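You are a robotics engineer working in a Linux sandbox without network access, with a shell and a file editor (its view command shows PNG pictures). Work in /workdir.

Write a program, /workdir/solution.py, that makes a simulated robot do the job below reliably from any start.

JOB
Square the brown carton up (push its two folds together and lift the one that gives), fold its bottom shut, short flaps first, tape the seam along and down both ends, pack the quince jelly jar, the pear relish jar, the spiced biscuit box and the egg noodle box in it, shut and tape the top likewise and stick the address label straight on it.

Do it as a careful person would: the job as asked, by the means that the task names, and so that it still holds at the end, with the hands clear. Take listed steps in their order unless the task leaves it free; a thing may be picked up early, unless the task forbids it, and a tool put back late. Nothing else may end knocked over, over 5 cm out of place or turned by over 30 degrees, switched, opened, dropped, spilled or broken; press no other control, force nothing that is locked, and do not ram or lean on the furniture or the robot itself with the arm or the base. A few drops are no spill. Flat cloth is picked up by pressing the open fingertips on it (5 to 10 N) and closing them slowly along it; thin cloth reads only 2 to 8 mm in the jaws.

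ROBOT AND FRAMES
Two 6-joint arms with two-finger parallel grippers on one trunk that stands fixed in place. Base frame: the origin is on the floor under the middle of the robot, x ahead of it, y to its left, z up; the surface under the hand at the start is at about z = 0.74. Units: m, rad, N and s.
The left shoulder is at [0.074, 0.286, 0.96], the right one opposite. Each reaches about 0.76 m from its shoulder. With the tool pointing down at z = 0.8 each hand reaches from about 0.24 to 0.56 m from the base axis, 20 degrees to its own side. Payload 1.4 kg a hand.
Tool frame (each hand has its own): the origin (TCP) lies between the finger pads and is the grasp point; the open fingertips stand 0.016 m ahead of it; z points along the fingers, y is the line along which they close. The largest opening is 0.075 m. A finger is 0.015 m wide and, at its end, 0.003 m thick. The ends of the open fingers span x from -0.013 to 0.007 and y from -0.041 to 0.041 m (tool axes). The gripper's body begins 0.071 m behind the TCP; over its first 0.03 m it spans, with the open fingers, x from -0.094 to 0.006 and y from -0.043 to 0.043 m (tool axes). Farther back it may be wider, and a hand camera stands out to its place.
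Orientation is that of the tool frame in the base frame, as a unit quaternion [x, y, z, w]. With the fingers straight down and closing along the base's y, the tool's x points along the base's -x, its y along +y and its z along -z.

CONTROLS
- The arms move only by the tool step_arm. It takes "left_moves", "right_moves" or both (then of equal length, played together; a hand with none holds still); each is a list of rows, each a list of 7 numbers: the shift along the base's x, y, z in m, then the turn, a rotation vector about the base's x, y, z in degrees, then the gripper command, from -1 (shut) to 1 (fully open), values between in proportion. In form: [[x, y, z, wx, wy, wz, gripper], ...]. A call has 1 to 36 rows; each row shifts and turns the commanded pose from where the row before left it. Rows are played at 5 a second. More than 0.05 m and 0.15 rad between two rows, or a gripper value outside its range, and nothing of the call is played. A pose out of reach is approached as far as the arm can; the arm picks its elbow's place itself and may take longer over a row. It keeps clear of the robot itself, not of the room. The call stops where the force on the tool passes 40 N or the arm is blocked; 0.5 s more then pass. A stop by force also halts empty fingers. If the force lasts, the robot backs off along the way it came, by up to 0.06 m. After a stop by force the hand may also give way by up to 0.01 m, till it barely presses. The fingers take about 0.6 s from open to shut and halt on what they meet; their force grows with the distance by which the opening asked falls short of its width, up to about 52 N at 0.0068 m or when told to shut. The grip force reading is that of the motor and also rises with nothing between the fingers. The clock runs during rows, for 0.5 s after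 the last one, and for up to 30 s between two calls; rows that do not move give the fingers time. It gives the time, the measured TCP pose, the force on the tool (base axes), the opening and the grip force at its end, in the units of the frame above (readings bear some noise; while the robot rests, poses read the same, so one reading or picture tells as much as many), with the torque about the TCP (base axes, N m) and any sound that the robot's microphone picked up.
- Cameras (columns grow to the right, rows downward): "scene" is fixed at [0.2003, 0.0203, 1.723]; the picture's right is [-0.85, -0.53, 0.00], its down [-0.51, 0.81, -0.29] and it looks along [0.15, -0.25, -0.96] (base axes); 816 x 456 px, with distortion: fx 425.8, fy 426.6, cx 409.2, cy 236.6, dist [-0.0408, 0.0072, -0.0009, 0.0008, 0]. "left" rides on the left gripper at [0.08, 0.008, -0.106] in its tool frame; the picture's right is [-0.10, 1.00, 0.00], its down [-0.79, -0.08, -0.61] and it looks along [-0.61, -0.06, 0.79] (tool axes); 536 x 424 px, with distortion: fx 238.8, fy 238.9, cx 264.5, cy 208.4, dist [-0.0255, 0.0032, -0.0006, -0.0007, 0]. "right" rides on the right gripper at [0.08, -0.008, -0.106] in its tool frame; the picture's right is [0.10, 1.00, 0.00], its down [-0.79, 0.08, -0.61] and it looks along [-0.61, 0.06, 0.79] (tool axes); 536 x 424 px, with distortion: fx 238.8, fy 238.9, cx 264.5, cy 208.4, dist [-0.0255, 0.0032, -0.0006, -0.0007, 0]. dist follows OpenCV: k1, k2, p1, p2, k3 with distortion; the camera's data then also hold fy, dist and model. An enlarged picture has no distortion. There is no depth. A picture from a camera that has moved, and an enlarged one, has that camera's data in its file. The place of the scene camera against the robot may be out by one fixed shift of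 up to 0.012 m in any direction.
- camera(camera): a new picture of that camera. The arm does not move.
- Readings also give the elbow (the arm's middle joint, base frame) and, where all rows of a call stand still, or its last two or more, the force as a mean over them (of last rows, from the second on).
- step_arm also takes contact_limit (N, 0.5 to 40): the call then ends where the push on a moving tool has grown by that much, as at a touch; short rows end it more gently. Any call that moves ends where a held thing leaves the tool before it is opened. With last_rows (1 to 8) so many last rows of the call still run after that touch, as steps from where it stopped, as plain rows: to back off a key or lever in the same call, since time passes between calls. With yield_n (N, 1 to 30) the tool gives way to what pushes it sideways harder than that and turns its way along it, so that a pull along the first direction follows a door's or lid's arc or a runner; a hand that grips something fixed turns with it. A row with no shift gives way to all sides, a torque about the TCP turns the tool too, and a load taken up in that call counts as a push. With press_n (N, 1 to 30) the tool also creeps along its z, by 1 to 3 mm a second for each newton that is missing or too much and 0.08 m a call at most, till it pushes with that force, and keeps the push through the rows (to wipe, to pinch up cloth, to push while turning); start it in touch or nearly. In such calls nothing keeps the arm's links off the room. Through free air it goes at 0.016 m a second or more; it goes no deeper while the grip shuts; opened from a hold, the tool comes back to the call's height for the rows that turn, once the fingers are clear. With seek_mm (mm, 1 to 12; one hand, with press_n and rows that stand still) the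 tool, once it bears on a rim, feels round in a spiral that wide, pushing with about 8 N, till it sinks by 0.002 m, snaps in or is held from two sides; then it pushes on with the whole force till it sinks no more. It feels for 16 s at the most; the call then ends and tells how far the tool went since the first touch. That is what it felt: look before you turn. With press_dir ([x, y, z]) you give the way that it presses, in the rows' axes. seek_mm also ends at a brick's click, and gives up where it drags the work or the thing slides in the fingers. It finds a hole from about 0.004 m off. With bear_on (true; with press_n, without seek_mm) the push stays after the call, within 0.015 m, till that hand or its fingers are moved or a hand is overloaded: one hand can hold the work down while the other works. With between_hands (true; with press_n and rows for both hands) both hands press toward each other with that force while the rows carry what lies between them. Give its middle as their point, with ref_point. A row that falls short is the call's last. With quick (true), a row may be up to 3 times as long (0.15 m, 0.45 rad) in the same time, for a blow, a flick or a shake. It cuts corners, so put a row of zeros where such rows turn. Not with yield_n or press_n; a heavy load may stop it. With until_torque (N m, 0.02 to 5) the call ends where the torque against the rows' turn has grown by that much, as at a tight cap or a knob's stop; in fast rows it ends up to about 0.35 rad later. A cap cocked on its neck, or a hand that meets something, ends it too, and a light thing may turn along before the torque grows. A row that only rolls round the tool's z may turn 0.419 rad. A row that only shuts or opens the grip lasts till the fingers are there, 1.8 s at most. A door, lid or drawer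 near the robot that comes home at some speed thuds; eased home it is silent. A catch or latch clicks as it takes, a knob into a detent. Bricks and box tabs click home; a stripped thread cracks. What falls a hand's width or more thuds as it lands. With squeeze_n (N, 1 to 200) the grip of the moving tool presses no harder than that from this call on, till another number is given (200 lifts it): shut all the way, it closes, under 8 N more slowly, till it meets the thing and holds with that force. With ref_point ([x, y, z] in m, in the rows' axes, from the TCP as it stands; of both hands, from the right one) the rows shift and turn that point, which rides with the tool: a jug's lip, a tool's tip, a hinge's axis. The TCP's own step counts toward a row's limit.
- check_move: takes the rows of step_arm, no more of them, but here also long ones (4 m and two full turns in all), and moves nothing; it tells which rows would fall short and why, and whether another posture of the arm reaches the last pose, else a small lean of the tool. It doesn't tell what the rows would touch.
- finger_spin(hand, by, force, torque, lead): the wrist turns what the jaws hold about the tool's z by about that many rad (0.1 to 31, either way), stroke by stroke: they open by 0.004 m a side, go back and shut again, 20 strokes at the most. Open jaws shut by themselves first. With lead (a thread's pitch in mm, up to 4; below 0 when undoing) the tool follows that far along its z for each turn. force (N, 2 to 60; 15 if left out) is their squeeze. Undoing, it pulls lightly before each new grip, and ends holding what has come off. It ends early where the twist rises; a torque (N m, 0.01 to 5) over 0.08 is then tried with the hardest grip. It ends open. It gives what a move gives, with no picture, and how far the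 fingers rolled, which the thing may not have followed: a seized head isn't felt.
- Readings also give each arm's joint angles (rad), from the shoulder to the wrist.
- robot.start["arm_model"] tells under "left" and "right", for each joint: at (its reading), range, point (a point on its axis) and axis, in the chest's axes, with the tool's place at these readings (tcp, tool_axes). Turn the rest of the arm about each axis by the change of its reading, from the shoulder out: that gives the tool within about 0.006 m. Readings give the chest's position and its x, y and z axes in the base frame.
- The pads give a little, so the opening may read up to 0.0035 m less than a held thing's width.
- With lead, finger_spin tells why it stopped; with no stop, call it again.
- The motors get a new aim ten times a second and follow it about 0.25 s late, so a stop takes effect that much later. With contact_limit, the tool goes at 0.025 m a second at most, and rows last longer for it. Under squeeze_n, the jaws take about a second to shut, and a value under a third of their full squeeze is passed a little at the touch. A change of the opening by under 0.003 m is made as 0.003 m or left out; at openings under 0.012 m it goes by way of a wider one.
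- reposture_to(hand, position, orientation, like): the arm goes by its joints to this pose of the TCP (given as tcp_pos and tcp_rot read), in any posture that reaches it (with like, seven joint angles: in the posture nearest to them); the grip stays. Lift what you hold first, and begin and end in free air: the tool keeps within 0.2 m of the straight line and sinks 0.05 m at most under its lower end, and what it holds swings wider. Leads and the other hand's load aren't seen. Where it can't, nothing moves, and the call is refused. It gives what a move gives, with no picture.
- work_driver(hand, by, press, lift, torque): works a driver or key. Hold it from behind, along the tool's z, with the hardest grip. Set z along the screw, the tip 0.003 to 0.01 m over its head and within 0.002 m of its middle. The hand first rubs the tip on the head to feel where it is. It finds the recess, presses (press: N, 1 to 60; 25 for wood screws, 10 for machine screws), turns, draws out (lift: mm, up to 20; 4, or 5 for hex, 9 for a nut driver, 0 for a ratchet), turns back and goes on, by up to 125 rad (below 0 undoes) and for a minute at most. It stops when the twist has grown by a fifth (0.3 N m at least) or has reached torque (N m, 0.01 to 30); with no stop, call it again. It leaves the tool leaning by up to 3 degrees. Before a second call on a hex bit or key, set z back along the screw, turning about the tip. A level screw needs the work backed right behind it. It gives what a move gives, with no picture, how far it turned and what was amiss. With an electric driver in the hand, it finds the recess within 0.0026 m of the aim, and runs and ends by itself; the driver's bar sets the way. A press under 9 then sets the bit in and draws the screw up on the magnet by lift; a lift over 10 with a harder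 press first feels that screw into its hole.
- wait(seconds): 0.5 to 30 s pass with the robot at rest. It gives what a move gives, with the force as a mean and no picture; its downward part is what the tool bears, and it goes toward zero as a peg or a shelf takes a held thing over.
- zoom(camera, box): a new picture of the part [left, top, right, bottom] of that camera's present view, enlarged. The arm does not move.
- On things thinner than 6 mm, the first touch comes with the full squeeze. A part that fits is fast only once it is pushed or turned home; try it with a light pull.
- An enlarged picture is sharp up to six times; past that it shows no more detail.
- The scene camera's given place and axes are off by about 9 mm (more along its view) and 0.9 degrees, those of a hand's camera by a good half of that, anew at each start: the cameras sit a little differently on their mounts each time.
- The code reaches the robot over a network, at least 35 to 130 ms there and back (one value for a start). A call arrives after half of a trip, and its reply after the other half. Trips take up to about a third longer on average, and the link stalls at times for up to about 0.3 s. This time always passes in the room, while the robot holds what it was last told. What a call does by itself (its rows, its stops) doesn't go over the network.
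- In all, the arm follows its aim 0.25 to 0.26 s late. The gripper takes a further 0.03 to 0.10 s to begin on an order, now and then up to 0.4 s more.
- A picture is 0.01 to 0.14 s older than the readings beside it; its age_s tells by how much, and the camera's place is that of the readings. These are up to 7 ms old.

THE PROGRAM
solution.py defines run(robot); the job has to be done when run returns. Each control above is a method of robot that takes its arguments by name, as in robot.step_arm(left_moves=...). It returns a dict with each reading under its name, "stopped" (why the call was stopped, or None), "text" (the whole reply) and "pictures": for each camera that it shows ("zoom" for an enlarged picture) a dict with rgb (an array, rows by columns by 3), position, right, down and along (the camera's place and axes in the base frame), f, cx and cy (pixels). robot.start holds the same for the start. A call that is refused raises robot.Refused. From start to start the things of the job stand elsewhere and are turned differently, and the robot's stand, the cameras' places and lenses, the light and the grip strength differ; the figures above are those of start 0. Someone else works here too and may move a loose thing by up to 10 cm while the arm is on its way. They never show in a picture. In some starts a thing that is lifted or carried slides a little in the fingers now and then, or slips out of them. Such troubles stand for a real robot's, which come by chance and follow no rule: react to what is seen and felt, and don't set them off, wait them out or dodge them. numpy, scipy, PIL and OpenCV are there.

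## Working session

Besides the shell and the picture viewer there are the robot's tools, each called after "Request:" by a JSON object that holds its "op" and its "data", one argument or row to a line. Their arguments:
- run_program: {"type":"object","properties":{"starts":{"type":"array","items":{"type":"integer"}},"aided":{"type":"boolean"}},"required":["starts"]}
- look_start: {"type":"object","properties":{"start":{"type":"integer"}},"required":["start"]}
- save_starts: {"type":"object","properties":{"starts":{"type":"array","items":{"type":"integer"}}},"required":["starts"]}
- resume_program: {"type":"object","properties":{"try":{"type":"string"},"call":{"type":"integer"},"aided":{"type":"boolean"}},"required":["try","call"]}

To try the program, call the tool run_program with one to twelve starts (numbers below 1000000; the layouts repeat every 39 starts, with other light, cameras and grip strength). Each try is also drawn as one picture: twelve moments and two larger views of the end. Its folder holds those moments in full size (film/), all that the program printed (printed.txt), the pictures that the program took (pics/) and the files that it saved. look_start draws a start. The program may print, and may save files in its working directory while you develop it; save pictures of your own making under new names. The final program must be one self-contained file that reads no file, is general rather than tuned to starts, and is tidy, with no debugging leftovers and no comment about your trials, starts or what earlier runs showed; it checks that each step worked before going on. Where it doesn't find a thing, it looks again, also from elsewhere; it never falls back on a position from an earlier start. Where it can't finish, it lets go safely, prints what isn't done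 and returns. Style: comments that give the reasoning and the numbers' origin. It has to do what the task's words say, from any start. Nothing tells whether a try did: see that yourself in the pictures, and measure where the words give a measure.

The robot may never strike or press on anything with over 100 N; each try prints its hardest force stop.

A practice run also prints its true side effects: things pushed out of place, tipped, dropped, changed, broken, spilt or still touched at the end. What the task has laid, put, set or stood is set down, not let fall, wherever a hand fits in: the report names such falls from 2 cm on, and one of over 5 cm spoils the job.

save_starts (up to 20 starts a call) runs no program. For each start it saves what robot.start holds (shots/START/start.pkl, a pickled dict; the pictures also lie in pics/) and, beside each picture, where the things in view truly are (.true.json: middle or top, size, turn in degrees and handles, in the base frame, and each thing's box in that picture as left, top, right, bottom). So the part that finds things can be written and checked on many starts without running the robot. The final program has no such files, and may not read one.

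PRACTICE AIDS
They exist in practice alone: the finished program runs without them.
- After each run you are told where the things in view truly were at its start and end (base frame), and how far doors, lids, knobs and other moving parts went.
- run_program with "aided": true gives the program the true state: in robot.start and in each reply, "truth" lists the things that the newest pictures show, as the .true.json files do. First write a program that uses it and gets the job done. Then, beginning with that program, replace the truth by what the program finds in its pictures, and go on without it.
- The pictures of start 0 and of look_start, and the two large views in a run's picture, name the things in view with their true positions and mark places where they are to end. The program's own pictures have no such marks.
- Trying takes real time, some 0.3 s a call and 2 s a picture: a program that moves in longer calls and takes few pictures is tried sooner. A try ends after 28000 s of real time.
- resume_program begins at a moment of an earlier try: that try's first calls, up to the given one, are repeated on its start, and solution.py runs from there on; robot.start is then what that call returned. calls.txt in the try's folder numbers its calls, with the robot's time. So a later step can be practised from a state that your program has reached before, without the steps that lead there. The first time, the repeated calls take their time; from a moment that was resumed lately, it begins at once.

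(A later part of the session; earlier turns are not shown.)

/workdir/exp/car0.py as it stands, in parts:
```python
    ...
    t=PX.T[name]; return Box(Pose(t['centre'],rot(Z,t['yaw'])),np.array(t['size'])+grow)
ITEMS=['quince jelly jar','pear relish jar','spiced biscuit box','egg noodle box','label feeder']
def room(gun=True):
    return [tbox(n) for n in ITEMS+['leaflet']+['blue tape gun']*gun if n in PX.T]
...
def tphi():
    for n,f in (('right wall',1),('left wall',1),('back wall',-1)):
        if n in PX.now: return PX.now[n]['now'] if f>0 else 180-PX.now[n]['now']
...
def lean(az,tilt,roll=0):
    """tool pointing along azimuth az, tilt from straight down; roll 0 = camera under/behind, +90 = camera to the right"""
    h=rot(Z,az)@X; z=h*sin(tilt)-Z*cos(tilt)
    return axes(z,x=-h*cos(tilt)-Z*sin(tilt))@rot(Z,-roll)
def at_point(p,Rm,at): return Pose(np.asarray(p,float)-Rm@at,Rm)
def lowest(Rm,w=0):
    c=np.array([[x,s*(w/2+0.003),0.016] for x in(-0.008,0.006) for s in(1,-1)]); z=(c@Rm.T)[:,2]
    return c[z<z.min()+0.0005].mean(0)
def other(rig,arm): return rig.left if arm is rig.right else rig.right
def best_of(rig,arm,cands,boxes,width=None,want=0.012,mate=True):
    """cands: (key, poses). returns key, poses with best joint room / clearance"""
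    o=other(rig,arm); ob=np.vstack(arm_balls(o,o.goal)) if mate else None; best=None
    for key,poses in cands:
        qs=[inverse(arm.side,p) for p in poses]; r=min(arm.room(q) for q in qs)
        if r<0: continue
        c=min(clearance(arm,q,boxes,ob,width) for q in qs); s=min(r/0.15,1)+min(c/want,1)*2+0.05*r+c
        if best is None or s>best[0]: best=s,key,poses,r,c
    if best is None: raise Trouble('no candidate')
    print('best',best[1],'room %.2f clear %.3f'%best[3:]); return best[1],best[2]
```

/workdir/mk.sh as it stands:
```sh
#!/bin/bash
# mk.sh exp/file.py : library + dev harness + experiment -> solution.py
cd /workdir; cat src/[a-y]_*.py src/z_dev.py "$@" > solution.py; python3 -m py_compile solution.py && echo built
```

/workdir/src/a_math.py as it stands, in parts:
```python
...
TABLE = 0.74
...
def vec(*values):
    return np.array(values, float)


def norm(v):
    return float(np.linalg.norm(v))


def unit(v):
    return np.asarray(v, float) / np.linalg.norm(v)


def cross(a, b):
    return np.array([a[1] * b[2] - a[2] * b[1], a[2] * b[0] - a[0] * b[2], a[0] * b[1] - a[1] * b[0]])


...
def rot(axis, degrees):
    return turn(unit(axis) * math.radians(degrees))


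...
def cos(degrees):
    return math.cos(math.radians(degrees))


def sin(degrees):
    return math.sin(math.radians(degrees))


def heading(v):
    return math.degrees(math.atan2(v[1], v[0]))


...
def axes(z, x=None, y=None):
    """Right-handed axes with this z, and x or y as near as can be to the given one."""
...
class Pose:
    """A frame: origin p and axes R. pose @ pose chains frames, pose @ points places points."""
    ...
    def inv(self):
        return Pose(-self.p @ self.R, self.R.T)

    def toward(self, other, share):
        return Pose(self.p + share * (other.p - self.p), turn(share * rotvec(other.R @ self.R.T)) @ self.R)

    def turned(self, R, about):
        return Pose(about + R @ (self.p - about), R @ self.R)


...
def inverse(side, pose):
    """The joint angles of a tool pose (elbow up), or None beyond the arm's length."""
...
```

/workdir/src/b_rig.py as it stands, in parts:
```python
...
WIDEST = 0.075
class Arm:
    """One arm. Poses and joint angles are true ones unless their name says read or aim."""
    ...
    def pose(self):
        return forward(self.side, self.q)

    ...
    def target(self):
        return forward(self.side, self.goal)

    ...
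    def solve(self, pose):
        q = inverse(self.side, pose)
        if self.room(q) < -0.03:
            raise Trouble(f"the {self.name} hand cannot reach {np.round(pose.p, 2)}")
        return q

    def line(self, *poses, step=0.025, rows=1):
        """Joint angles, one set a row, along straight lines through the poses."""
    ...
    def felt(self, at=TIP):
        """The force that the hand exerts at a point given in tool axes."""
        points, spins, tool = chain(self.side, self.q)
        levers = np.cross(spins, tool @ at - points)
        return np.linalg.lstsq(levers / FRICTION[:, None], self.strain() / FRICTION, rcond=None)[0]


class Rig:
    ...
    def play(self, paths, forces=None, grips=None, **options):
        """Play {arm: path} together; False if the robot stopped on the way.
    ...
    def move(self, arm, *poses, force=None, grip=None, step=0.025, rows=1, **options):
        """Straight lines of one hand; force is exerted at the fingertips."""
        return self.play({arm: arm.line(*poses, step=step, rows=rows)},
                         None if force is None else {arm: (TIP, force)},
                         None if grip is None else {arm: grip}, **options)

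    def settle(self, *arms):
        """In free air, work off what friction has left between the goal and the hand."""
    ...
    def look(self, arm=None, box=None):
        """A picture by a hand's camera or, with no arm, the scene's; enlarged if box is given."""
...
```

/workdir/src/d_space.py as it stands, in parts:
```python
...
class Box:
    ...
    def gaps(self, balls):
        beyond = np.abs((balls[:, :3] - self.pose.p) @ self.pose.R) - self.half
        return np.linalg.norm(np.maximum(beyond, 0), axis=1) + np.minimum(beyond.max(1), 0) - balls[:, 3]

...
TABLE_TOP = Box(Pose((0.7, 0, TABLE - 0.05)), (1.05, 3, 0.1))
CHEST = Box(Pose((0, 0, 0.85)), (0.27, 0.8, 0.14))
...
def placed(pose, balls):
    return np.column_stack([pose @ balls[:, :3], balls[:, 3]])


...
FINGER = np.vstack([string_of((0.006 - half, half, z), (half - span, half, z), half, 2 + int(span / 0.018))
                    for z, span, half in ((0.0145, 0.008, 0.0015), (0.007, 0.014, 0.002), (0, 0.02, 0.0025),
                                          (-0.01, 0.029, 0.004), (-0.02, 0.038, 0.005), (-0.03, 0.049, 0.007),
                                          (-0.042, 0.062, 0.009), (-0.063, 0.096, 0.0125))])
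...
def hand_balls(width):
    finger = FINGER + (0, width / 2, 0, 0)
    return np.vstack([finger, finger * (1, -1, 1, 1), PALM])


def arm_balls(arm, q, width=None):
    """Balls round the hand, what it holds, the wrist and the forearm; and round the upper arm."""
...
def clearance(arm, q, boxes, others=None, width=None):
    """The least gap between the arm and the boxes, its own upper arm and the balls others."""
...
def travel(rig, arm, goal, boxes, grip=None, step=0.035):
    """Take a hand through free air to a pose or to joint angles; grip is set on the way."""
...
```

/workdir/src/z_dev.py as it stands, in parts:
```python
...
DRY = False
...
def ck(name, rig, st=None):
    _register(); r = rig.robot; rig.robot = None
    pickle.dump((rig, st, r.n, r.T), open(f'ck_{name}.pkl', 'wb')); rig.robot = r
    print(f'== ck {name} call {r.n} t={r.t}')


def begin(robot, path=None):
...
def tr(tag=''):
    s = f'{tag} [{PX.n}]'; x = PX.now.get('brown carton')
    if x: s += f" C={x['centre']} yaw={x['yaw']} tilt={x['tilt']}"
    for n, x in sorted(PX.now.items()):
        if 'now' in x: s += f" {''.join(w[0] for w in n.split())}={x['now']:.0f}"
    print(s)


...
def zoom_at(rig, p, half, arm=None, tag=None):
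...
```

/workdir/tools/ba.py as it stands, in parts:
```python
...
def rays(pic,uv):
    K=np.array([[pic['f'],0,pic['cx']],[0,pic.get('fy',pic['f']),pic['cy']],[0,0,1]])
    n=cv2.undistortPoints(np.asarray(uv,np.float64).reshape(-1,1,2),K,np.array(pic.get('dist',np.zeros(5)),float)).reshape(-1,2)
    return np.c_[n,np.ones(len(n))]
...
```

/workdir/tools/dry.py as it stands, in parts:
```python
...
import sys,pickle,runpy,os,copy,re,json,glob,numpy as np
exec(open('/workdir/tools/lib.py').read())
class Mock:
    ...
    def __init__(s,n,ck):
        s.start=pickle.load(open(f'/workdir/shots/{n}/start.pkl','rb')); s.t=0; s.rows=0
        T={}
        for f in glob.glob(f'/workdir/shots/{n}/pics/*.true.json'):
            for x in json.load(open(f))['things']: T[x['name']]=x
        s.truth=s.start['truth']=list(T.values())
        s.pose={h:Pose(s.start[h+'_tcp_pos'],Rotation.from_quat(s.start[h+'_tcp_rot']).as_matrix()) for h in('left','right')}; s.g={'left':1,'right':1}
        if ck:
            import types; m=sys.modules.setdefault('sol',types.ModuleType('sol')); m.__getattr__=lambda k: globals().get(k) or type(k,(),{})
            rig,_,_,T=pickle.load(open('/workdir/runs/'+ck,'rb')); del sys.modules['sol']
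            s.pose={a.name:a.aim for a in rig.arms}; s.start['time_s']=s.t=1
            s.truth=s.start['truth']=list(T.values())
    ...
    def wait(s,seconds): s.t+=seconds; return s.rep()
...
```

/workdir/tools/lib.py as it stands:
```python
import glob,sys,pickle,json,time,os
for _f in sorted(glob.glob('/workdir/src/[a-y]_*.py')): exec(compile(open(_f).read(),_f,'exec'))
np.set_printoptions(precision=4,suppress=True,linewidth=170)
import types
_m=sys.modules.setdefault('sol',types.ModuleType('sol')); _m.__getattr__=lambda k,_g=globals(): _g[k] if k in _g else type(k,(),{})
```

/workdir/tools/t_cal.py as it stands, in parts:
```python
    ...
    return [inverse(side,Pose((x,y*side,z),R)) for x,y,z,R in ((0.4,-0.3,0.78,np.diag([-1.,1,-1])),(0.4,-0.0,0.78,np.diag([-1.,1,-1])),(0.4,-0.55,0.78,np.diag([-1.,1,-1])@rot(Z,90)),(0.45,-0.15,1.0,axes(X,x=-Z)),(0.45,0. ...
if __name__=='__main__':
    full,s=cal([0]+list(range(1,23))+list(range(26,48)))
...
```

View /workdir/runs/025_start28/film.png

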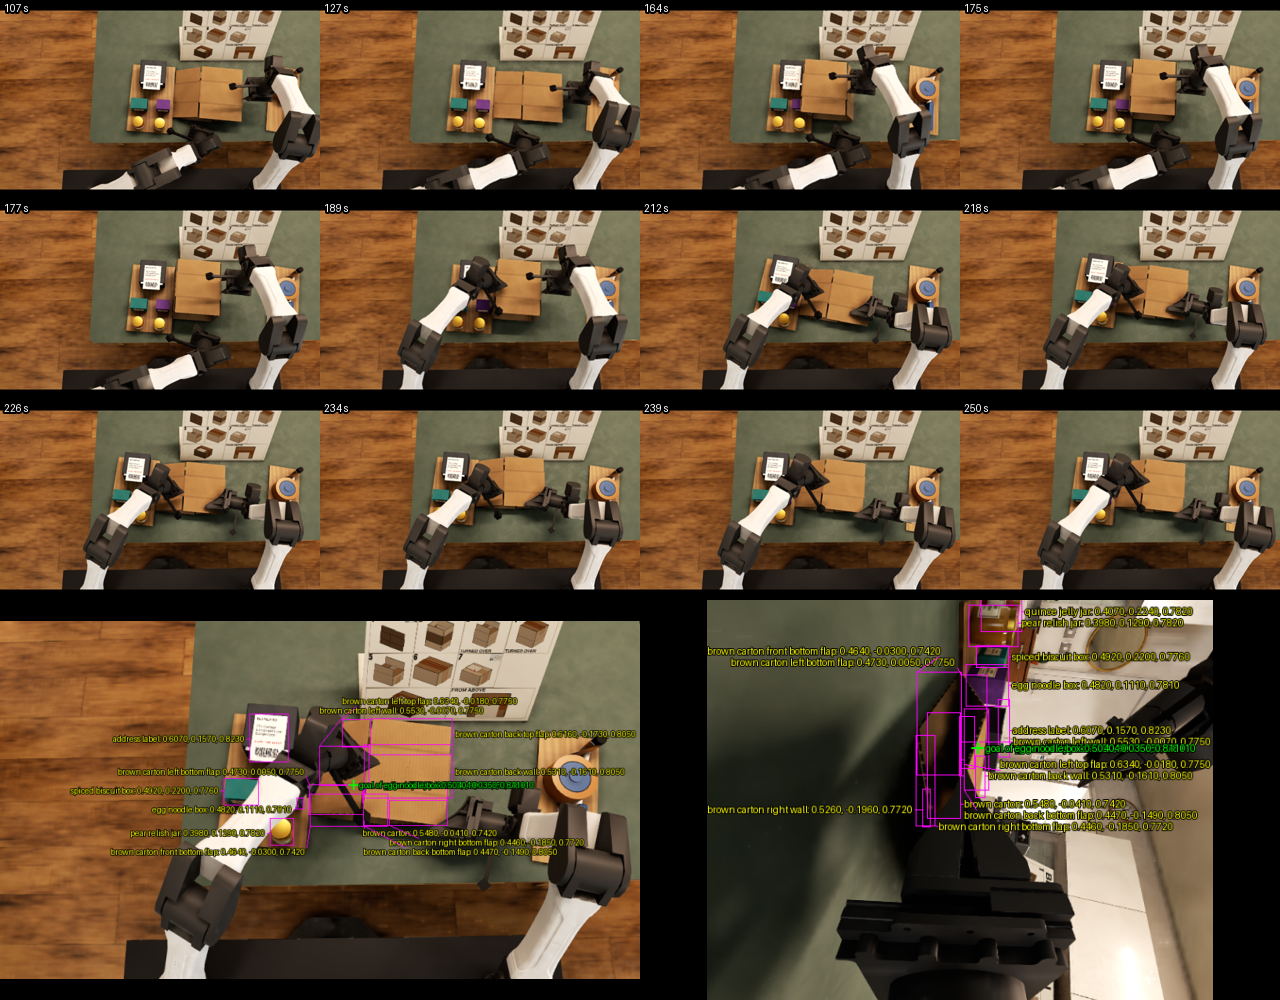

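```bash
cd /workdir && cat runs/021_start28/printed.txt runs/023_start28/printed.txt; cat runs/016_start28/printed.txt | head
```

```text
clear -0.006528394159559419
 [41] r p=[ 0.3665 -0.4026  0.7609] err=[-0.3  0.5  1.4] rerr=[0.3 0.2 0.1] F=[ 0.4  0.  -1.5] w=0.0509
 [43] r p=[ 0.4443 -0.3759  0.7596] err=[  5.7 -17.8   0.1] rerr=[-3.  -1.  -1.2] F=[ 0.   2.8 -1.2] w=0.0509
pushed [44] bbf=0 btf=0 bw=178 fbf=-0 ftf=0 lbf=0 ltf=0 lw=2
5N [46] tip=[0.2485 0.009  0.0013] F=[ 0.7  7.7 -1.2] phi=2.0 tilt=None
== ck atboard call 47 t=78.2
z=0.755 F=5 [49] tip=[0.2458 0.0047 0.0067] F=[-0.8  4.1  3.5] phi=2.0 tilt=1
z=0.77 F=5 [51] tip=[0.2455 0.0031 0.0209] F=[-0.6  4.   3.3] phi=2.0 tilt=2
z=0.77 F=7 [53] tip=[0.2445 0.0054 0.0233] F=[-0.4  5.9  1.9] phi=2.0 tilt=3
z=0.77 F=9 [55] tip=[0.2432 0.0095 0.026 ] F=[-0.5  7.8  1. ] phi=2.0 tilt=3
z=0.77 F=12 [57] tip=[0.2424 0.0127 0.0271] F=[-0.6 10.5  0.8] phi=2.0 tilt=3
phi 45 [60] tip=[0.2356 0.0253 0.0802] F=[-1.3  7.8  0.1] phi=2.0 tilt=12
phi 70 [62] tip=[0.1419 0.0032 0.1083] F=[-0.4  0.3  2.7] phi=2.0 tilt=0
phi 90 [64] tip=[0.0943 0.0041 0.1182] F=[-0.9 -0.2  2.3] phi=2.0 tilt=0
phi 106 [66] tip=[0.0564 0.0055 0.1123] F=[-0.9 -0.3  1.9] phi=2.0 tilt=0
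free [72] tip=[0.2248 0.0047 0.1655] F=[-0.6 -0.1  2. ] phi=2.0 tilt=0
later [74] tip=[0.2248 0.0047 0.1655] F=[-0.6 -0.1  2. ] phi=2.0 tilt=0
 [74] C=[0.508, -0.129, 0.742] yaw=-90.0 tilt=0 bbf=0 btf=0 bw=178 fbf=0 ftf=-0 lbf=0 lw=2
== ck open call 74 t=109.0
[ 0.4917 -0.1286  0.745 ] -99.8411317596344
tip [ 0.2448 -0.0033 -0.0017]
 [55] l p=[ 0.3515 -0.1175  0.7559] err=[-0.2 -0.7 -0. ] rerr=[-0.2 -0.1  0. ] F=[ 0.1  0.1 -0.2] w=0.0
[ 0.0168 -0.1303 -0.0044]
[ 0.0164 -0.1299 -0.0046] [ 6.7 -1.5 -5.1]
== ck clamp call 57 t=96.7
phi 2 [59] tip=[ 0.2356  0.0097 -0.001 ] F=[-0.6  6.4  2. ] phi=2.0 tilt=2
phi 8 [61] tip=[0.2353 0.0104 0.0094] F=[-1.2  6.3  3.2] phi=2.0 tilt=2
phi 15 [63] tip=[0.2354 0.0121 0.0255] F=[-0.7  7.   1.6] phi=8.2 tilt=2
phi 22 [65] tip=[0.2309 0.012  0.0416] F=[-0.5  7.3  1.3] phi=15.3 tilt=2
phi 30 [67] tip=[0.2231 0.0141 0.0603] F=[-1.2  6.5  1.7] phi=23.5 tilt=2
phi 38 [69] tip=[0.2168 0.0149 0.073 ] F=[-1.   5.5  1. ] phi=29.6 tilt=2
phi 45 [71] tip=[0.2104 0.0138 0.0815] F=[-1.2  4.3  1. ] phi=34.5 tilt=2
== ck half call 72 t=107.3
top 60 [75] tip=[0.1945 0.0147 0.0991] F=[-0.9  4.8  0. ] phi=44.5 tilt=2
  rest [78] tip=[ 0.2329 -0.0006  0.071 ] F=[-0.6  0.2  2.1] phi=13.7 tilt=0
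top 75 [82] tip=[0.1349 0.0007 0.1107] F=[-0.5 -0.1  1.7] phi=13.7 tilt=0
  rest [86] tip=[0.2318 0.0005 0.0713] F=[-0.8  0.   2. ] phi=13.7 tilt=0
top 90 [91] tip=[0.0992 0.0005 0.1177] F=[-0.6 -0.2  1.4] phi=13.7 tilt=0
  rest [96] tip=[0.2318 0.0008 0.0704] F=[-0.9 -0.   2.5] phi=13.7 tilt=0
top 108 [103] tip=[0.0561 0.0034 0.1125] F=[-0.5 -0.1  0.8] phi=13.7 tilt=0
  rest [109] tip=[0.2319 0.0019 0.0714] F=[-0.8  0.1  2. ] phi=13.7 tilt=0
top 108 [116] tip=[0.0557 0.0034 0.1126] F=[-0.5 -0.2  0.8] phi=13.7 tilt=0
  rest [123] tip=[0.2323 0.0022 0.0719] F=[-0.7  0.2  1.6] phi=13.7 tilt=0
 [125] C=[0.508, -0.124, 0.742] yaw=-97.0 tilt=0 bbf=-0 btf=0 bw=166 fbf=-0 lbf=-0 ltf=0 lw=14 rbf=0
== ck open call 125 t=170.8
calibration: [157  32  20  22  51 105  36 114   6 115  56  68 113 147  97  84  52] [ 2.55 -0.32 -0.19 -1.21  1.99  0.7 ] [-1.03  0.23 -0.38  3.07  1.73 -0.16]
== ck cal call 36 t=64.6
Traceback (most recent call last):
  File "solution.py", line 706, in run
    T=Pose(p,axes(z,x=view)@rot(Z,roll)); jgo(rig,R,T,grip=g); rig.settle(R); show(R)
                                          ~~~^^^^^^^^^^^^^^^^
```

```bash
cd /workdir && cat > exp/e15.py <<'E'
def run(robot):
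    rig,K=begin(robot,'024_start28/ck_square.pkl'); L,R=rig.arms
    K=K+0.008*K.R[:,0]; e,a=K.R[:,0],K.R[:,1]; at=vec(0.006,0,0.016)
    def st(tag): rig.look(); print(tag,f'[{PX.n}] phi={tphi()} C={PX.now.get("brown carton",{}).get("centre")} tilt={PX.now.get("brown carton",{}).get("tilt")} R={K.inv()@(R.pose@at)} F={R.felt(at).round(1)}')
    # left tip on the inside of the front bottom flap
    key,(T,)=best_of(rig,L,[((az,t,ro),[at_point(K@vec(0.02,-0.108,0.003),lean(az,t,ro),lowest(lean(az,t,ro)))]) for az in range(-50,1,10) for t in (45,50,55) for ro in (90,-90)],room()+[CHEST],0)
    low=lowest(T.R)
    travel(rig,L,T-0.04*a+0.03*Z,room()+[Box(K+0.068*Z,(0.2,0.24,0.14))]); rig.settle(L); rig.move(L,T+0.01*Z,step=0.01); rig.move(L,T,step=0.005); rig.play({L:[L.goal]*3},{L:(low,-8*Z)}); print(K.inv()@(L.pose@low),L.felt(low).round(1))
    rig.move(R,R.target+0.25*e,step=0.015); st('released'); rig.robot.wait(seconds=5); st('later')
    rig.play({L:L.line(T+0.11*e,step=0.008)+[L.solve(T+0.11*e)]*2},{L:[(low,-8*Z)]}); p=K.inv()@(L.pose@low); print(p,L.felt(low).round(1)); st('dragged')
    K=K+e*(0.11 if DRY else (vec(*PX.T['brown carton']['centre'])-vec(0.5,-0.12,0.744))@e)
    ck('dragged',rig,(K,T+0.11*e))
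    Rm=R.target.R
    def P(phi,back=0): return at_point(K@vec(0.095+(0.135-0.015*(phi>90))*cos(phi)+0.0035*sin(phi)+back,0,0.0015+(0.135-0.015*(phi>90))*sin(phi)-(0.018 if phi<=90 else 0.0035*cos(phi))),Rm,at)
    now=30 if DRY else tphi()
    for top in (90,110,130,150):
        now=min(now,top-10); rig.move(R,P(now,0.03),step=0.02)
        ps=np.linspace(now,top,2+int(top-now)//8)
        rig.move(R,*[P(p) for p in ps],step=0.015); st(f'top {top}')
        rig.move(R,P(top,0.24-0.135*(top>100)*0),step=0.015); st('  rest'); now=top-60 if DRY else tphi()
    rig.robot.wait(seconds=20); st('later'); ck('over',rig,K)
E
./mk.sh exp/car0.py exp/e15.py && python3 tools/dry.py -v | grep -E "best|dry|Error|Trouble"
```

```text
built
best (0, 45, -90) room 0.86 clear 0.055
  File "/workdir/tools/dry.py", line 45, in <module>
    raise Trouble(f"the {self.name} hand cannot reach {np.round(pose.p, 2)}")
sol.Trouble: the left hand cannot reach [ 0.37 -0.19  0.76]
```

```bash
cd /workdir && python3 - <<'E'
s=open('exp/e15.py').read()
s=s.replace("key,(T,)=best_of(rig,L,[((az,t,ro),[at_point(K@vec(0.02,-0.108,0.003),lean(az,t,ro),lowest(lean(az,t,ro)))])","key,(T,_)=best_of(rig,L,[((az,t,ro),[at_point(K@vec(x,-0.108,0.003),lean(az,t,ro),lowest(lean(az,t,ro))) for x in (0.0,0.11)])").replace("room()+[CHEST],0)","room()+[CHEST],0,mate=False)")
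open('exp/e15.py','w').write(s)
E
./mk.sh exp/car0.py exp/e15.py && python3 tools/dry.py -v | grep -E "best|dry|Error|Trouble"
```

```text
built
best (-20, 45, -90) room 0.73 clear 0.016
dry run ok, robot time 82
```

Request:
{"op": "resume_program", "data": {
  "try": "runs/024_start28",
  "call": 95,
  "aided": true
}}

```text
start 28: the program ran to its end; ended at 260 s after 33 calls; force stops 0; side effects: parcel front bottom is still touched; picture: runs/026_start28/film.png
truly, at the start (base frame, m): quince jelly jar middle [0.365, 0.137, 0.782], turned -95.0 degrees; brown carton inside top [0.434, -0.153, 0.811], turned -115.0 degrees; pear relish jar middle [0.358, 0.042, 0.782], turned -95.0 degrees; spiced biscuit box middle [0.45, 0.135, 0.776], turned -95.0 degrees; egg noodle box middle [0.442, 0.025, 0.781], turned -95.0 degrees; address label middle [0.566, 0.073, 0.823], turned -95.0 degrees; brown carton back bottom flap middle [0.342, -0.259, 0.75], turned to 0.0 degrees (shut 90.0, open 0.0); brown carton back wall middle [0.419, -0.294, 0.75], turned to 178.0 degrees (shut 90.0, open 0.0); brown carton front bottom flap middle [0.398, -0.136, 0.742], turned to 0.0 degrees (shut 90.0, open 0.0); brown carton left bottom flap middle [0.413, -0.113, 0.748], turned to 0.0 degrees (shut 90.0, open 0.0); brown carton left wall middle [0.486, -0.146, 0.748], turned to 2.0 degrees (shut 90.0, open 0.0); brown carton back top flap middle [0.496, -0.33, 0.75], turned to 0.0 degrees (shut 90.0, open 0.0); brown carton front top flap middle [0.552, -0.207, 0.742], turned to 0.0 degrees (shut 90.0, open 0.0); brown carton left top flap middle [0.56, -0.18, 0.748], turned to 0.0 degrees (shut 90.0, open 0.0); blue tape gun middle [0.475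, -0.551, 0.777], turned -11.0 degrees; parts board middle [0.491, 0.079, 0.744], turned -95.0 degrees
truly, at the end (base frame, m): brown carton middle [0.5, -0.183, 0.742], turned -90.0 degrees; quince jelly jar middle [0.366, 0.141, 0.782], turned -95.0 degrees; brown carton inside top [0.455, -0.183, 0.811], turned -90.0 degrees; pear relish jar middle [0.358, 0.045, 0.782], turned -95.0 degrees; spiced biscuit box middle [0.451, 0.137, 0.776], turned -95.0 degrees; egg noodle box middle [0.442, 0.028, 0.781], turned -95.0 degrees; address label middle [0.566, 0.076, 0.823], turned -95.0 degrees; brown carton front bottom flap middle [0.415, -0.183, 0.742], turned to -0.0 degrees (shut 90.0, open 0.0); brown carton left bottom flap middle [0.419, -0.093, 0.811], turned to 0.5 degrees (shut 90.0, open 0.0); brown carton right bottom flap middle [0.418, -0.286, 0.811], turned to 0.1 degrees (shut 90.0, open 0.0); brown carton back bottom flap middle [0.415, -0.195, 0.88], turned to 0.0 degrees (shut 90.0, open 0.0); brown carton right wall middle [0.5, -0.286, 0.811], turned to 84.8 degrees (shut 90.0, open 0.0); blue tape gun middle [0.475, -0.551, 0.777], turned -11.0 degrees; parts board middle [0.476, -0.552, 0.744], turned -101.0 degrees; brown carton left wall middle [0.5, -0.093, 0.811], turned to 84.8 degrees (shut 90.0, open 0.0); brown carton back wall middle [0.5, -0.195, 0.88], turned to 95.2 degrees (shut 90.0, open 0.0)
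truly, parts that move: brown carton back bottom flap turns from 90 (shut) to 0 (open) degrees: 0 at the start, 0 to 0 on the way, 0 at the end; brown carton back wall turns from 90 (shut) to 0 (open) degrees: 178 at the start, 45 to 178 on the way, 95.2 at the end; brown carton front bottom flap turns from 90 (shut) to 0 (open) degrees: 0 at the start, -2 to 0 on the way, -0 at the end; brown carton left bottom flap turns from 90 (shut) to 0 (open) degrees: 0 at the start, 0 to 0.5 on the way, 0.5 at the end; brown carton left wall turns from 90 (shut) to 0 (open) degrees: 2 at the start, 2 to 135 on the way, 84.8 at the end; brown carton back top flap turns from 90 (shut) to 0 (open) degrees: 0 at the start, 0 to 0 on the way, 0 at the end; brown carton front top flap turns from 90 (shut) to 0 (open) degrees: 0 at the start, 0 to 0.1 on the way, 0.1 at the end; brown carton left top flap turns from 90 (shut) to 0 (open) degrees: 0 at the start, 0 to 0 on the way, 0 at the end
best (-20, 45, -90) room 0.73 clear 0.016
[ 0.0012 -0.1082  0.0001] [-0.3  0.2 -7.1]
released [102] phi=51.6 C=[0.5, -0.12, 0.746] tilt=1 R=[0.3417 0.0033 0.126 ] F=[-0.4  0.2  1.3]
later [104] phi=51.6 C=[0.5, -0.12, 0.746] tilt=1 R=[0.3417 0.0033 0.126 ] F=[-0.4  0.2  1.3]
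[ 0.0769 -0.1036 -0.0014] [ 0.3 -4.1 -9.6]
dragged [106] phi=46.3 C=[0.5, -0.182, 0.742] tilt=0 R=[0.3428 0.0035 0.126 ] F=[-0.4  0.3  1.1]
== ck dragged call 106 t=197.1
top 90 [109] phi=92.1 C=[0.5, -0.183, 0.742] tilt=0 R=[ 0.1058 -0.0031  0.112 ] F=[0.1 0.6 2. ]
  rest [111] phi=51.9 C=[0.5, -0.183, 0.742] tilt=0 R=[0.3436 0.0024 0.115 ] F=[-0.7  0.4  1.9]
top 110 [114] phi=110.5 C=[0.5, -0.183, 0.742] tilt=0 R=[0.0669 0.0068 0.1108] F=[-1.   1.2  1.6]
  rest [116] phi=55.4 C=[0.5, -0.183, 0.742] tilt=0 R=[0.3024 0.0004 0.1096] F=[-0.7  0.3  2.7]
top 130 [119] phi=131.6 C=[0.5, -0.183, 0.742] tilt=0 R=[0.0286 0.0038 0.089 ] F=[-1.1  0.7  2.6]
  rest [121] phi=73.5 C=[0.5, -0.183, 0.742] tilt=0 R=[0.2648 0.0019 0.0909] F=[-0.6  0.2  1.9]
top 150 [124] phi=135.0 C=[0.5, -0.183, 0.742] tilt=0 R=[0.0323 0.0153 0.0735] F=[ 0.1  6.4 -4.7]
  rest [126] phi=84.8 C=[0.5, -0.183, 0.742] tilt=0 R=[0.2365 0.0017 0.0598] F=[-0.9  0.1  2.4]
later [128] phi=84.8 C=[0.5, -0.183, 0.742] tilt=0 R=[0.2365 0.0017 0.0598] F=[-0.9  0.1  2.4]
== ck over call 128 t=259.7
```

```bash
cd /workdir
cat > tools/lay.py <<'E'
exec(open('/workdir/tools/lib.py').read())
def things(n):
    T={}
    for f in glob.glob(f'/workdir/shots/{n}/pics/*.true.json'):
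        for x in json.load(open(f))['things']:
            nm=x['name'].replace('brown carton ','')
            if nm=='parts board' and x['centre'][1]<-0.28: nm='gun board'
            T[nm]=x
    return T
def layout(n):
    T=things(n); o={}
    for nm,sg,d in (('front bottom flap',-1,(0,-0.0505)),('back bottom flap',1,(0.135,-0.0505)),('front top flap',1,(0,0.0505)),('back top flap',-1,(0.135,0.0505))):
        if nm in T:
            e=sg*unit(T[nm]['axis'])*1.0; e[2]=0; e=unit(e)
            if nm in('back bottom flap',): e=unit(T[nm]['axis'])
            if nm=='front top flap': e=unit(T[nm]['axis'])
            if nm=='back top flap': e=-unit(T[nm]['axis'])
            a=cross(Z,e); p=np.array(T[nm]['pivot'])-d[0]*e-d[1]*a; p[2]=0.742; o['K']=Pose(p,np.column_stack([e,a,Z])); break
    for k,nm in (('B','parts board'),('G','blue tape gun'),('GB','gun board'),('card','leaflet'),('lab','address label'),('feed','label feeder')):
        if nm in T: o[k]=Pose(T[nm]['centre'],rot(Z,T[nm]['yaw']))
    o['T']=T
    return o
if __name__=='__main__':
  for n in range(39):
    o=layout(n); f=lambda k: '%5.2f %5.2f %4.0f'%(*o[k].p[:2],heading(o[k].R[:,0])) if k in o else ' '*16
    s=o['K']@vec(0,-0.119,0); A=o['K']@vec(-0.097,0,0)
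    print('%2d K %s | B %s | G %s | card %s | strip %.2f gapA %.3f'%(n,f('K'),f('B'),f('G'),f('card'),norm(s[:2]-(0.06,0.3)),abs((o['B'].inv()@A)[0])-0.105 if 'B' in o else 9))
E
python3 tools/lay.py
```

```text
 0 K  0.40 -0.23  -84 | B  0.43  0.03  -88 | G                  | card                  | strip 0.59 gapA 0.056
 1 K  0.46 -0.08  -85 | B  0.48  0.19  -95 | G                  | card                  | strip 0.48 gapA 0.067
 2 K  0.50 -0.27  -90 | B  0.53  0.00 -100 | G                  | card                  | strip 0.65 gapA 0.068
 3 K  0.42 -0.21  -83 | B  0.44  0.05  -90 | G                  | card                  | strip 0.58 gapA 0.064
 4 K  0.44 -0.07 -109 | B  0.43  0.19  -91 | G                  | card                  | strip 0.43 gapA 0.070
 5 K  0.48 -0.12  -84 | B                  | G                  | card                  | strip 0.53 gapA 9.000
 6 K  0.50 -0.15  -93 | B  0.53  0.10   99 | G                  | card                  | strip 0.54 gapA 0.039
 7 K  0.42 -0.12  -84 | B  0.44  0.14  -88 | G                  | card                  | strip 0.50 gapA 0.059
 8 K  0.52 -0.21  -67 | B  0.50  0.04  -89 | G                  | card                  | strip 0.66 gapA 0.060
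 9 K  0.48 -0.17 -112 | B  0.49  0.09  -86 | G                  | card                  | strip 0.52 gapA 0.060
10 K  0.47 -0.05  -87 | B  0.50  0.17  -89 | G                  | card                  | strip 0.46 gapA 0.020
11 K  0.35 -0.29  -67 | B                  | G                  | card                  | strip 0.67 gapA 9.000
12 K  0.48 -0.07 -101 | B  0.44  0.17  -93 | G                  | card                  | strip 0.46 gapA 0.031
13 K  0.51 -0.11 -105 | B  0.48  0.13  -86 | G                  | card                  | strip 0.51 gapA 0.047
14 K  0.51 -0.12  -90 | B  0.54  0.12  -94 | G                  | card                  | strip 0.53 gapA 0.039
15 K  0.44 -0.27  -87 | B  0.50 -0.03  -92 | G  0.47 -0.59   11 | card                  | strip 0.63 gapA 0.040
16 K  0.53 -0.26  -81 | B  0.53 -0.03  -90 | G                  | card                  | strip 0.67 gapA 0.024
17 K  0.52 -0.12 -103 | B  0.53  0.12  -93 | G                  | card                  | strip 0.52 gapA 0.038
18 K  0.37 -0.12  -95 | B  0.38  0.12  -92 | G                  | card                  | strip 0.45 gapA 0.034
19 K  0.45 -0.13  -84 | B  0.50  0.13  -90 | G                  | card                  | strip 0.52 gapA 0.056
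20 K  0.46 -0.12  -88 | B  0.44  0.14  -83 | G                  | card                  | strip 0.50 gapA 0.051
21 K  0.40 -0.10  -85 | B  0.43  0.14  -86 | G                  | card                  | strip 0.46 gapA 0.032
22 K  0.47 -0.23 -109 | B  0.48  0.03  -91 | G                  | card                  | strip 0.57 gapA 0.054
23 K  0.35 -0.28  -76 | B  0.39 -0.02  -89 | G                  | card                  | strip 0.63 gapA 0.055
24 K  0.46 -0.26  -85 | B  0.49 -0.03  -93 | G                  | card                  | strip 0.64 gapA 0.030
25 K  0.44 -0.10  -92 | B                  | G                  | card                  | strip 0.48 gapA 9.000
26 K  0.44 -0.21 -101 | B  0.44  0.03  -91 | G                  | card                  | strip 0.55 gapA 0.036
27 K  0.49 -0.21 -110 | B  0.49  0.04  -86 | G  0.48 -0.58   14 | card                  | strip 0.57 gapA 0.064
28 K  0.47 -0.17 -115 | B  0.49  0.08  -95 | G  0.47 -0.55  -11 | card                  | strip 0.52 gapA 0.054
29 K  0.49 -0.18  -95 | B  0.48  0.08  -90 | G                  | card                  | strip 0.56 gapA 0.056
30 K  0.46 -0.20 -115 | B  0.50  0.04  -91 | G                  | card                  | strip 0.54 gapA 0.044
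31 K  0.46 -0.05 -122 | B  0.48  0.20  -96 | G                  | card                  | strip 0.41 gapA 0.062
32 K  0.41 -0.12  -83 | B  0.43  0.13  -93 | G                  | card                  | strip 0.49 gapA 0.049
33 K  0.40 -0.21 -103 | B  0.45  0.04  -87 | G                  | card                  | strip 0.53 gapA 0.044
34 K  0.46 -0.09  -97 | B  0.49  0.20  -88 | G                  | card                  | strip 0.47 gapA 0.081
35 K  0.44 -0.06  -77 | B  0.43  0.18  -89 | G                  | card                  | strip 0.47 gapA 0.034
36 K  0.41 -0.17  -89 | B                  | G                  | card                  | strip 0.52 gapA 9.000
37 K  0.40 -0.08  -98 | B  0.44  0.20  -91 | G                  | card                  | strip 0.43 gapA 0.079
38 K  0.38 -0.24  -63 | B  0.44  0.02  -98 | G                  | card                  | strip 0.63 gapA 0.077
```

```bash
cd /workdir && cat > exp/turn0.py <<'E'
HL,HW,HH,TH=0.095,0.0675,0.0505,0.0035
def turn_plan(rig,B,boxes,ext,sense=-1,end=None):
    """B: box frame (x=e, y forward, z up) at its centre. ext=((ymin,ymax),(zmin,zmax)) extents; turn by sense*90 about x."""
    L,R=rig.arms; e=B.R[:,0]; end=B.p if end is None else end
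    cs=np.array([[0,y,z] for y in ext[0] for z in ext[1]])
    def frame(th,lift):
        Rm=rot(e,sense*th)@B.R; p=B.p+(end-B.p)*th/90; p[2]=TABLE-(cs@Rm.T)[:,2].min()+lift; return Pose(p,Rm)
    frames=[frame(0,0)]+[frame(th,0.015) for th in np.linspace(0,90,13)]+[frame(90,0)]
    cands=[]
    for beta in (30,40,50):
      for p0 in (85,75,65,55):
        for sg in (1,-1):
            n=vec(0,sin(p0),-cos(p0)) if sense<0 else vec(0,sin(p0-90),-cos(p0-90))
            z=-X*cos(beta)+n*sin(beta); Rm=axes(z,y=sg*cross(X,n)); c=vec(0.006 if Rm[0,0]<0 else -0.008,0,0.016)
            g=at_point((HL+TH,0,0),Rm,c); cands.append(((beta,p0,sg,g,c),[f@g for f in frames[::2]+frames[-1:]]+[(frames[0]+0.025*e)@g,(frames[-1]+0.025*e)@g]))
    kr,_=best_of(rig,R,cands,boxes+[TABLE_TOP,CHEST],WIDEST,mate=False,say=3)
    cands=[]
    for az in (-10,5,20,35):
      for t in (40,50,60):
        for ro in (0,45,-45,90,-90):
            Rm=lean(heading(e)+az,t,ro); c=foremost(Rm,e)
            b=placed(Pose(-Rm@c,Rm),hand_balls(0)); near=np.linalg.norm(np.cross(b[:,:3],e),axis=1)<0.15+b[:,3]
            if ((b[:,:3]@e+b[:,3])+0.12*np.linalg.norm(b[:,:3],axis=1))[near].max()>0.004: continue
            cands.append(((az,t,ro,Rm,c),[at_point(f@vec(-HL-TH-o,0,0),Rm,c) for f in frames[::7] for o in (0,0.025)]))
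    kl,_=best_of(rig,L,cands,boxes+[TABLE_TOP,CHEST],0,mate=False,say=3)
    return frames,kr[3:],kl[3:]
def turn_over(rig,B,boxes,ext,sense=-1,end=None,F=5):
    L,R=rig.arms; e=B.R[:,0]
    frames,(g,cr),(Rl,cl)=turn_plan(rig,B,boxes,ext,sense,end)
    car=Box(Pose(B@vec(0,np.mean(ext[0]),np.mean(ext[1])),B.R),(2*HL+2*TH,np.ptp(ext[0]),np.ptp(ext[1])))
    def PL(f,o=0): return at_point(f@vec(-HL-TH-o,0,0),Rl,cl)
    def PR(f,o=0): return f@g+o*e
    travel(rig,R,PR(frames[0],0.025),boxes+[car],grip=WIDEST); travel(rig,L,PL(frames[0],0.025),boxes+[car],grip=0); rig.settle(L,R)
    def both(fs,o,f,rows=1,step=0.012):
        a=L.line(*[PL(x,o) for x in fs],step=step,rows=rows); b=R.line(*[PR(x,o) for x in fs],step=step,rows=rows)
        n=max(len(a),len(b))//len(fs)+1
        a=L.line(*[PL(x,o) for x in fs],step=1,rows=n); b=R.line(*[PR(x,o) for x in fs],step=1,rows=n)
        rig.play({L:a,R:b},{L:(cl,f*e),R:(cr,-f*e)} if len(fs)==1 else {L:[(cl,f*e)],R:[(cr,-f*e)]})
    def say(tag): print(tag,f'[{PX.n}] span={norm(L.pose@cl-R.pose@cr):.4f} L',np.round(1000*(L.pose.p-L.target.p),1),L.felt(cl).round(1),'R',np.round(1000*(R.pose.p-R.target.p),1),R.felt(cr).round(1))
    both(frames[:1],0,0,4); say('touch'); both(frames[:1],0,F,3); say('squeeze'); rig.look(); tr()
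    both(frames[1:8],0,F,step=0.025); say('half'); rig.look(); tr(); both(frames[8:],0,F,step=0.025); say('down'); rig.look(); tr()
    both(frames[-1:],0,0,3); both(frames[-1:],0.025,0); rig.look(); tr('free')
    return frames[-1]
E
python3 - <<'E'
s=open('/workdir/exp/car0.py').read()
s=s.replace("mate=True):","mate=True,say=9):").replace("print('best',best[1],","print('best',best[1][:say],")
s+='''def foremost(Rm,d,w=0):
    c=np.array([[x,s*(w/2+0.003),0.016] for x in(-0.008,0.006) for s in(1,-1)]); z=(c@Rm.T)@d
    return c[z>z.max()-0.0005].mean(0)
'''
open('/workdir/exp/car0.py','w').write(s)
E
cat > exp/e16.py <<'E'
def run(robot):
    rig,K=begin(robot,'026_start28/ck_over.pkl'); L,R=rig.arms
    K=Pose((0.5,-0.185,0.742),rot(Z,-90)); e,a=K.R[:,0],K.R[:,1]
    def st(tag): rig.look(); print(tag,f'[{PX.n}] phi={tphi()} C={PX.now.get("brown carton",{}).get("centre")} R={K.inv()@(R.pose@at)} F={R.felt(at).round(1)}')
    Rm=axes(-Z*cos(25)-e*sin(25),x=-a); sg=np.sign(Rm[:,1]@e); at=vec(-0.001,sg*0.0375,0.016)
    def nrm(phi): return -e*sin(phi)+Z*cos(phi)
    def P(phi,back=0): return at_point(K@vec(0.095+0.122*cos(phi),0,0.0015+0.122*sin(phi))-(0.0035+back)*nrm(phi),Rm,at)
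    car=Box(K+0.068*Z,(0.21,0.24,0.14))
    travel(rig,R,P(80,0.02),room()+[car],grip=WIDEST); rig.settle(R)
    for F,hold in ((0,0),(3,0),(3,5),(6,5)):
        rig.move(R,*[P(p) for p in range(85,136,10)],step=0.015)
        if F: rig.play({R:[R.goal]*3},{R:(at,F*nrm(135))})
        if hold: rig.robot.wait(seconds=hold)
        st(f'F={F} hold={hold}')
        rig.move(R,*[P(p) for p in range(125,79,-10)],P(80,0.02),step=0.02); st('  rest')
    rig.move(L,L.target+0.01*Z,step=0.005); rig.move(L,L.target-0.05*a+0.03*Z); ck('sq',rig,K)
    phi=90 if DRY else tphi()
    B=Pose(K@vec(0.0675*cos(phi),0,0.069),K.R)
    S=turn_over(rig,B,room(),((-0.119,0.119),(-0.071,0.071)),end=vec(0.44,-0.19,0))
    ck('up',rig,S)
E
./mk.sh exp/car0.py exp/turn0.py exp/e16.py && python3 tools/dry.py -v | grep -E "best|dry|Error|Trouble"
```

```text
built
best (50, 75, -1) room 0.02 clear 0.002
best (35, 40, 45) room 1.12 clear 0.032
dry run ok, robot time 84
```

```bash
cd /workdir && cat > /tmp/t1.py <<'E'
exec(open('/workdir/tools/lay.py').read().split("if __name__")[0])
exec(open('/workdir/exp/car0.py').read()); exec(open('/workdir/exp/turn0.py').read())
R=Arm('right'); R.grip=WIDEST; L=Arm('left'); L.grip=0
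gun=lambda y: Box(Pose((0.475,y,0.777),rot(Z,-5)),(0.307,0.125,0.058))
ext=((-0.119,0.119),(-0.071,0.071)); cs=np.array([[0,y,z] for y in ext[0] for z in ext[1]])
def study(p0,p1,yaw0,yaw1,gy,sense=-1):
    def frame(th,lift):
        R0=rot(Z,yaw0+(yaw1-yaw0)*th/90); Rm=R0@rot(X,sense*th); p=vec(*(np.array(p0)+(np.array(p1)-p0)*th/90),0); p[2]=TABLE-(cs@Rm.T)[:,2].min()+lift; return Pose(p,Rm)
    fr=[frame(0,0)]+[frame(t,0.015) for t in (0,30,60,90)]+[frame(90,0)]; out=[]
    for beta in (30,40,50,60):
      for p0_ in (95,85,75,65,55):
        for sg in (1,-1):
            n=vec(0,sin(p0_),-cos(p0_)) if sense<0 else vec(0,sin(p0_-90),-cos(p0_-90))
            z=-X*cos(beta)+n*sin(beta); Rm=axes(z,y=sg*cross(X,n)); c=vec(0.006 if Rm[0,0]<0 else -0.008,0,0.016)
            g=at_point((HL+TH,0,0),Rm,c); qs=[inverse(1,f@g) for f in fr]; r=min(R.room(q) for q in qs)
            if r<0: continue
            wall=min(Box(f,(0.197,0.238,0.142)).gaps(arm_balls(R,q)[0][len(FINGER)*2:]).min() for f,q in zip(fr,qs))
            out.append((round(r,2),beta,p0_,sg,*[round(min(clearance(R,q,[b]) for q in qs),3) for b in (TABLE_TOP,gun(gy),CHEST)],round(wall,3)))
    return sorted(out,reverse=True)[:4]
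for a in (((0.5,-0.18),(0.44,-0.19),-90,-90,-0.55),((0.5,-0.18),(0.44,-0.19),-90,-70,-0.55),((0.45,-0.18),(0.40,-0.19),-70,-70,-0.55),((0.40,-0.28),(0.36,-0.28),-90,-70,-0.62),((0.45,-0.28),(0.38,-0.28),-70,-70,-0.62),((0.45,-0.08),(0.38,-0.08),-90,-80,-0.42)):
    print(a); [print('   ',x) for x in study(*a)]
E
python3 /tmp/t1.py | sed 's/np.float64//g'
```

```text
((0.5, -0.18), (0.44, -0.19), -90, -90, -0.55)
    ((0.15), 40, 85, 1, (0.007), (-0.002), (0.144), (0.039))
    ((0.06), 60, 75, 1, (0.016), (0.033), (0.114), (0.012))
    ((0.03), 50, 75, 1, (0.011), (0.014), (0.132), (0.02))
    ((0.03), 30, 85, 1, (0.005), (-0.011), (0.132), (0.059))
((0.5, -0.18), (0.44, -0.19), -90, -70, -0.55)
((0.45, -0.18), (0.4, -0.19), -70, -70, -0.55)
    ((0.04), 60, 85, 1, (0.011), (0.003), (0.135), (0.017))
((0.4, -0.28), (0.36, -0.28), -90, -70, -0.62)
((0.45, -0.28), (0.38, -0.28), -70, -70, -0.62)
((0.45, -0.08), (0.38, -0.08), -90, -80, -0.42)
    ((0.14), 30, 75, 1, (0.0), (-0.045), (0.138), (0.058))
    ((0.09), 40, 75, 1, (0.006), (-0.037), (0.116), (0.038))
    ((0.03), 50, 65, 1, (0.014), (-0.009), (0.1), (0.013))
    ((0.03), 40, 65, 1, (0.006), (-0.023), (0.123), (0.034))
```

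```bash
cd /workdir && cat > exp/turn0.py <<'E'
HL,HW,HH,TH=0.095,0.0675,0.0505,0.0035
def turn_over(rig,B,boxes,ext,P,hang,end,sense=-1,F=5):
    """B: box frame (x=e, y forward, z up) at its centre; ext=((ymin,ymax),(zmin,zmax)); P=(y,z) of the pivot; end: level frame under the centre afterwards."""
    L,R=rig.arms
    cs=np.array([[0,y,z] for y in ext[0] for z in ext[1]]); E=vec(0,ext[0][sense<0],ext[1][0]); piv=vec(0,*P)
    last=Pose(end.p,end.R@rot(X,90*sense)); last.p[2]=TABLE-(cs@last.R.T)[:,2].min()
    def rolled(th): return last.turned(rot(end.R[:,0],sense*(th-90)),last@E)
    def raised(s):
        Rm=B.toward(end,s).R@rot(X,sense*hang*s); p=(1-s)*(B@piv)+s*(rolled(hang)@piv); f=at_point(p,Rm,piv); f.p[2]=TABLE-(cs@Rm.T)[:,2].min()+0.012*min(1,4*s); return f
    up=[raised(s) for s in np.linspace(0,1,13)]; down=[rolled(t) for t in np.linspace(hang,90,8)]
    stages=[(f,f.R) for f in up]+[(f,down[0].R) for f in down]
    grips={}
    for arm in rig.arms:
        s=arm.side; cands=[]
        for beta in (35,45,55):
          for p0 in range(-10,81,15):
            for ro in (0,90,-90):
                n=vec(0,sin(p0),-cos(p0)); Rm=axes(-s*X*cos(beta)+n*sin(beta),y=cross(X,n)*s)@rot(Z,ro); c=foremost(Rm,-s*X)
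                def pose(f,Rf,o=0,Rm=Rm,c=c,s=s): return at_point(f@(piv+s*(HL+TH+o)*X),Rf@Rm,c)
                cands.append(((beta,p0,ro,pose,c),[pose(*x) for x in stages[::6]+stages[-1:]]+[pose(*stages[k],0.025) for k in (0,-1)]))
        k,_=best_of(rig,arm,cands,boxes+[TABLE_TOP,CHEST],0,mate=False,say=3,want=0.02); grips[arm]=k[3:]
    car=Box(Pose(B@vec(0,np.mean(ext[0]),np.mean(ext[1])),B.R),(2*HL+2*TH,np.ptp(ext[0]),np.ptp(ext[1])))
    for arm in rig.arms: travel(rig,arm,grips[arm][0](*stages[0],0.025),boxes+[car],grip=0)
    rig.settle(L,R)
    def both(st,o,f,rows=1,press=0):
        rig.play({arm:arm.line(*[grips[arm][0](*x,o) for x in st],step=1,rows=rows) for arm in rig.arms},
                 {arm:[(grips[arm][1],-arm.side*f*x[0].R[:,0]-press*Z) for x in st for _ in range(rows)] if len(st)>1 else (grips[arm][1],-arm.side*f*st[0][0].R[:,0]-press*Z) for arm in rig.arms})
    cl,cr=grips[L][1],grips[R][1]
    def say(tag): print(tag,f'[{PX.n}] span={norm(L.pose@cl-R.pose@cr):.4f} L',np.round(1000*(L.pose.p-L.target.p),1),L.felt(cl).round(1),'R',np.round(1000*(R.pose.p-R.target.p),1),R.felt(cr).round(1)); rig.look(); tr('    ')
    both(stages[:1],0,0,5); say('touch'); both(stages[:1],0,F,3); say('squeeze')
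    both(stages[1:13],0,F,2); say('hang'); zoom_at(rig,up[-1].p,0.2,tag='hang'); both(stages[13:14],0,F,3,1); both(stages[14:],0,F,2,1.5); say('down')
    both(stages[-1:],0,0,3); both(stages[-1:],0.025,0,3); say('free')
    return last
E
python3 - <<'E'
s=open('/workdir/exp/e16.py').read()
s=s.replace("end=vec(0.44,-0.19,0))","(-0.04,0.025),58,Pose((0.44,-0.19,0),rot(Z,-85)))")
open('/workdir/exp/e16.py','w').write(s)
E
./mk.sh exp/car0.py exp/turn0.py exp/e16.py && python3 tools/dry.py -v | grep -E "best|dry|Error|Trouble"
```

```text
built
best (35, 20, 90) room 0.41 clear 0.035
best (55, 65, -90) room 0.17 clear 0.043
dry run ok, robot time 80
```

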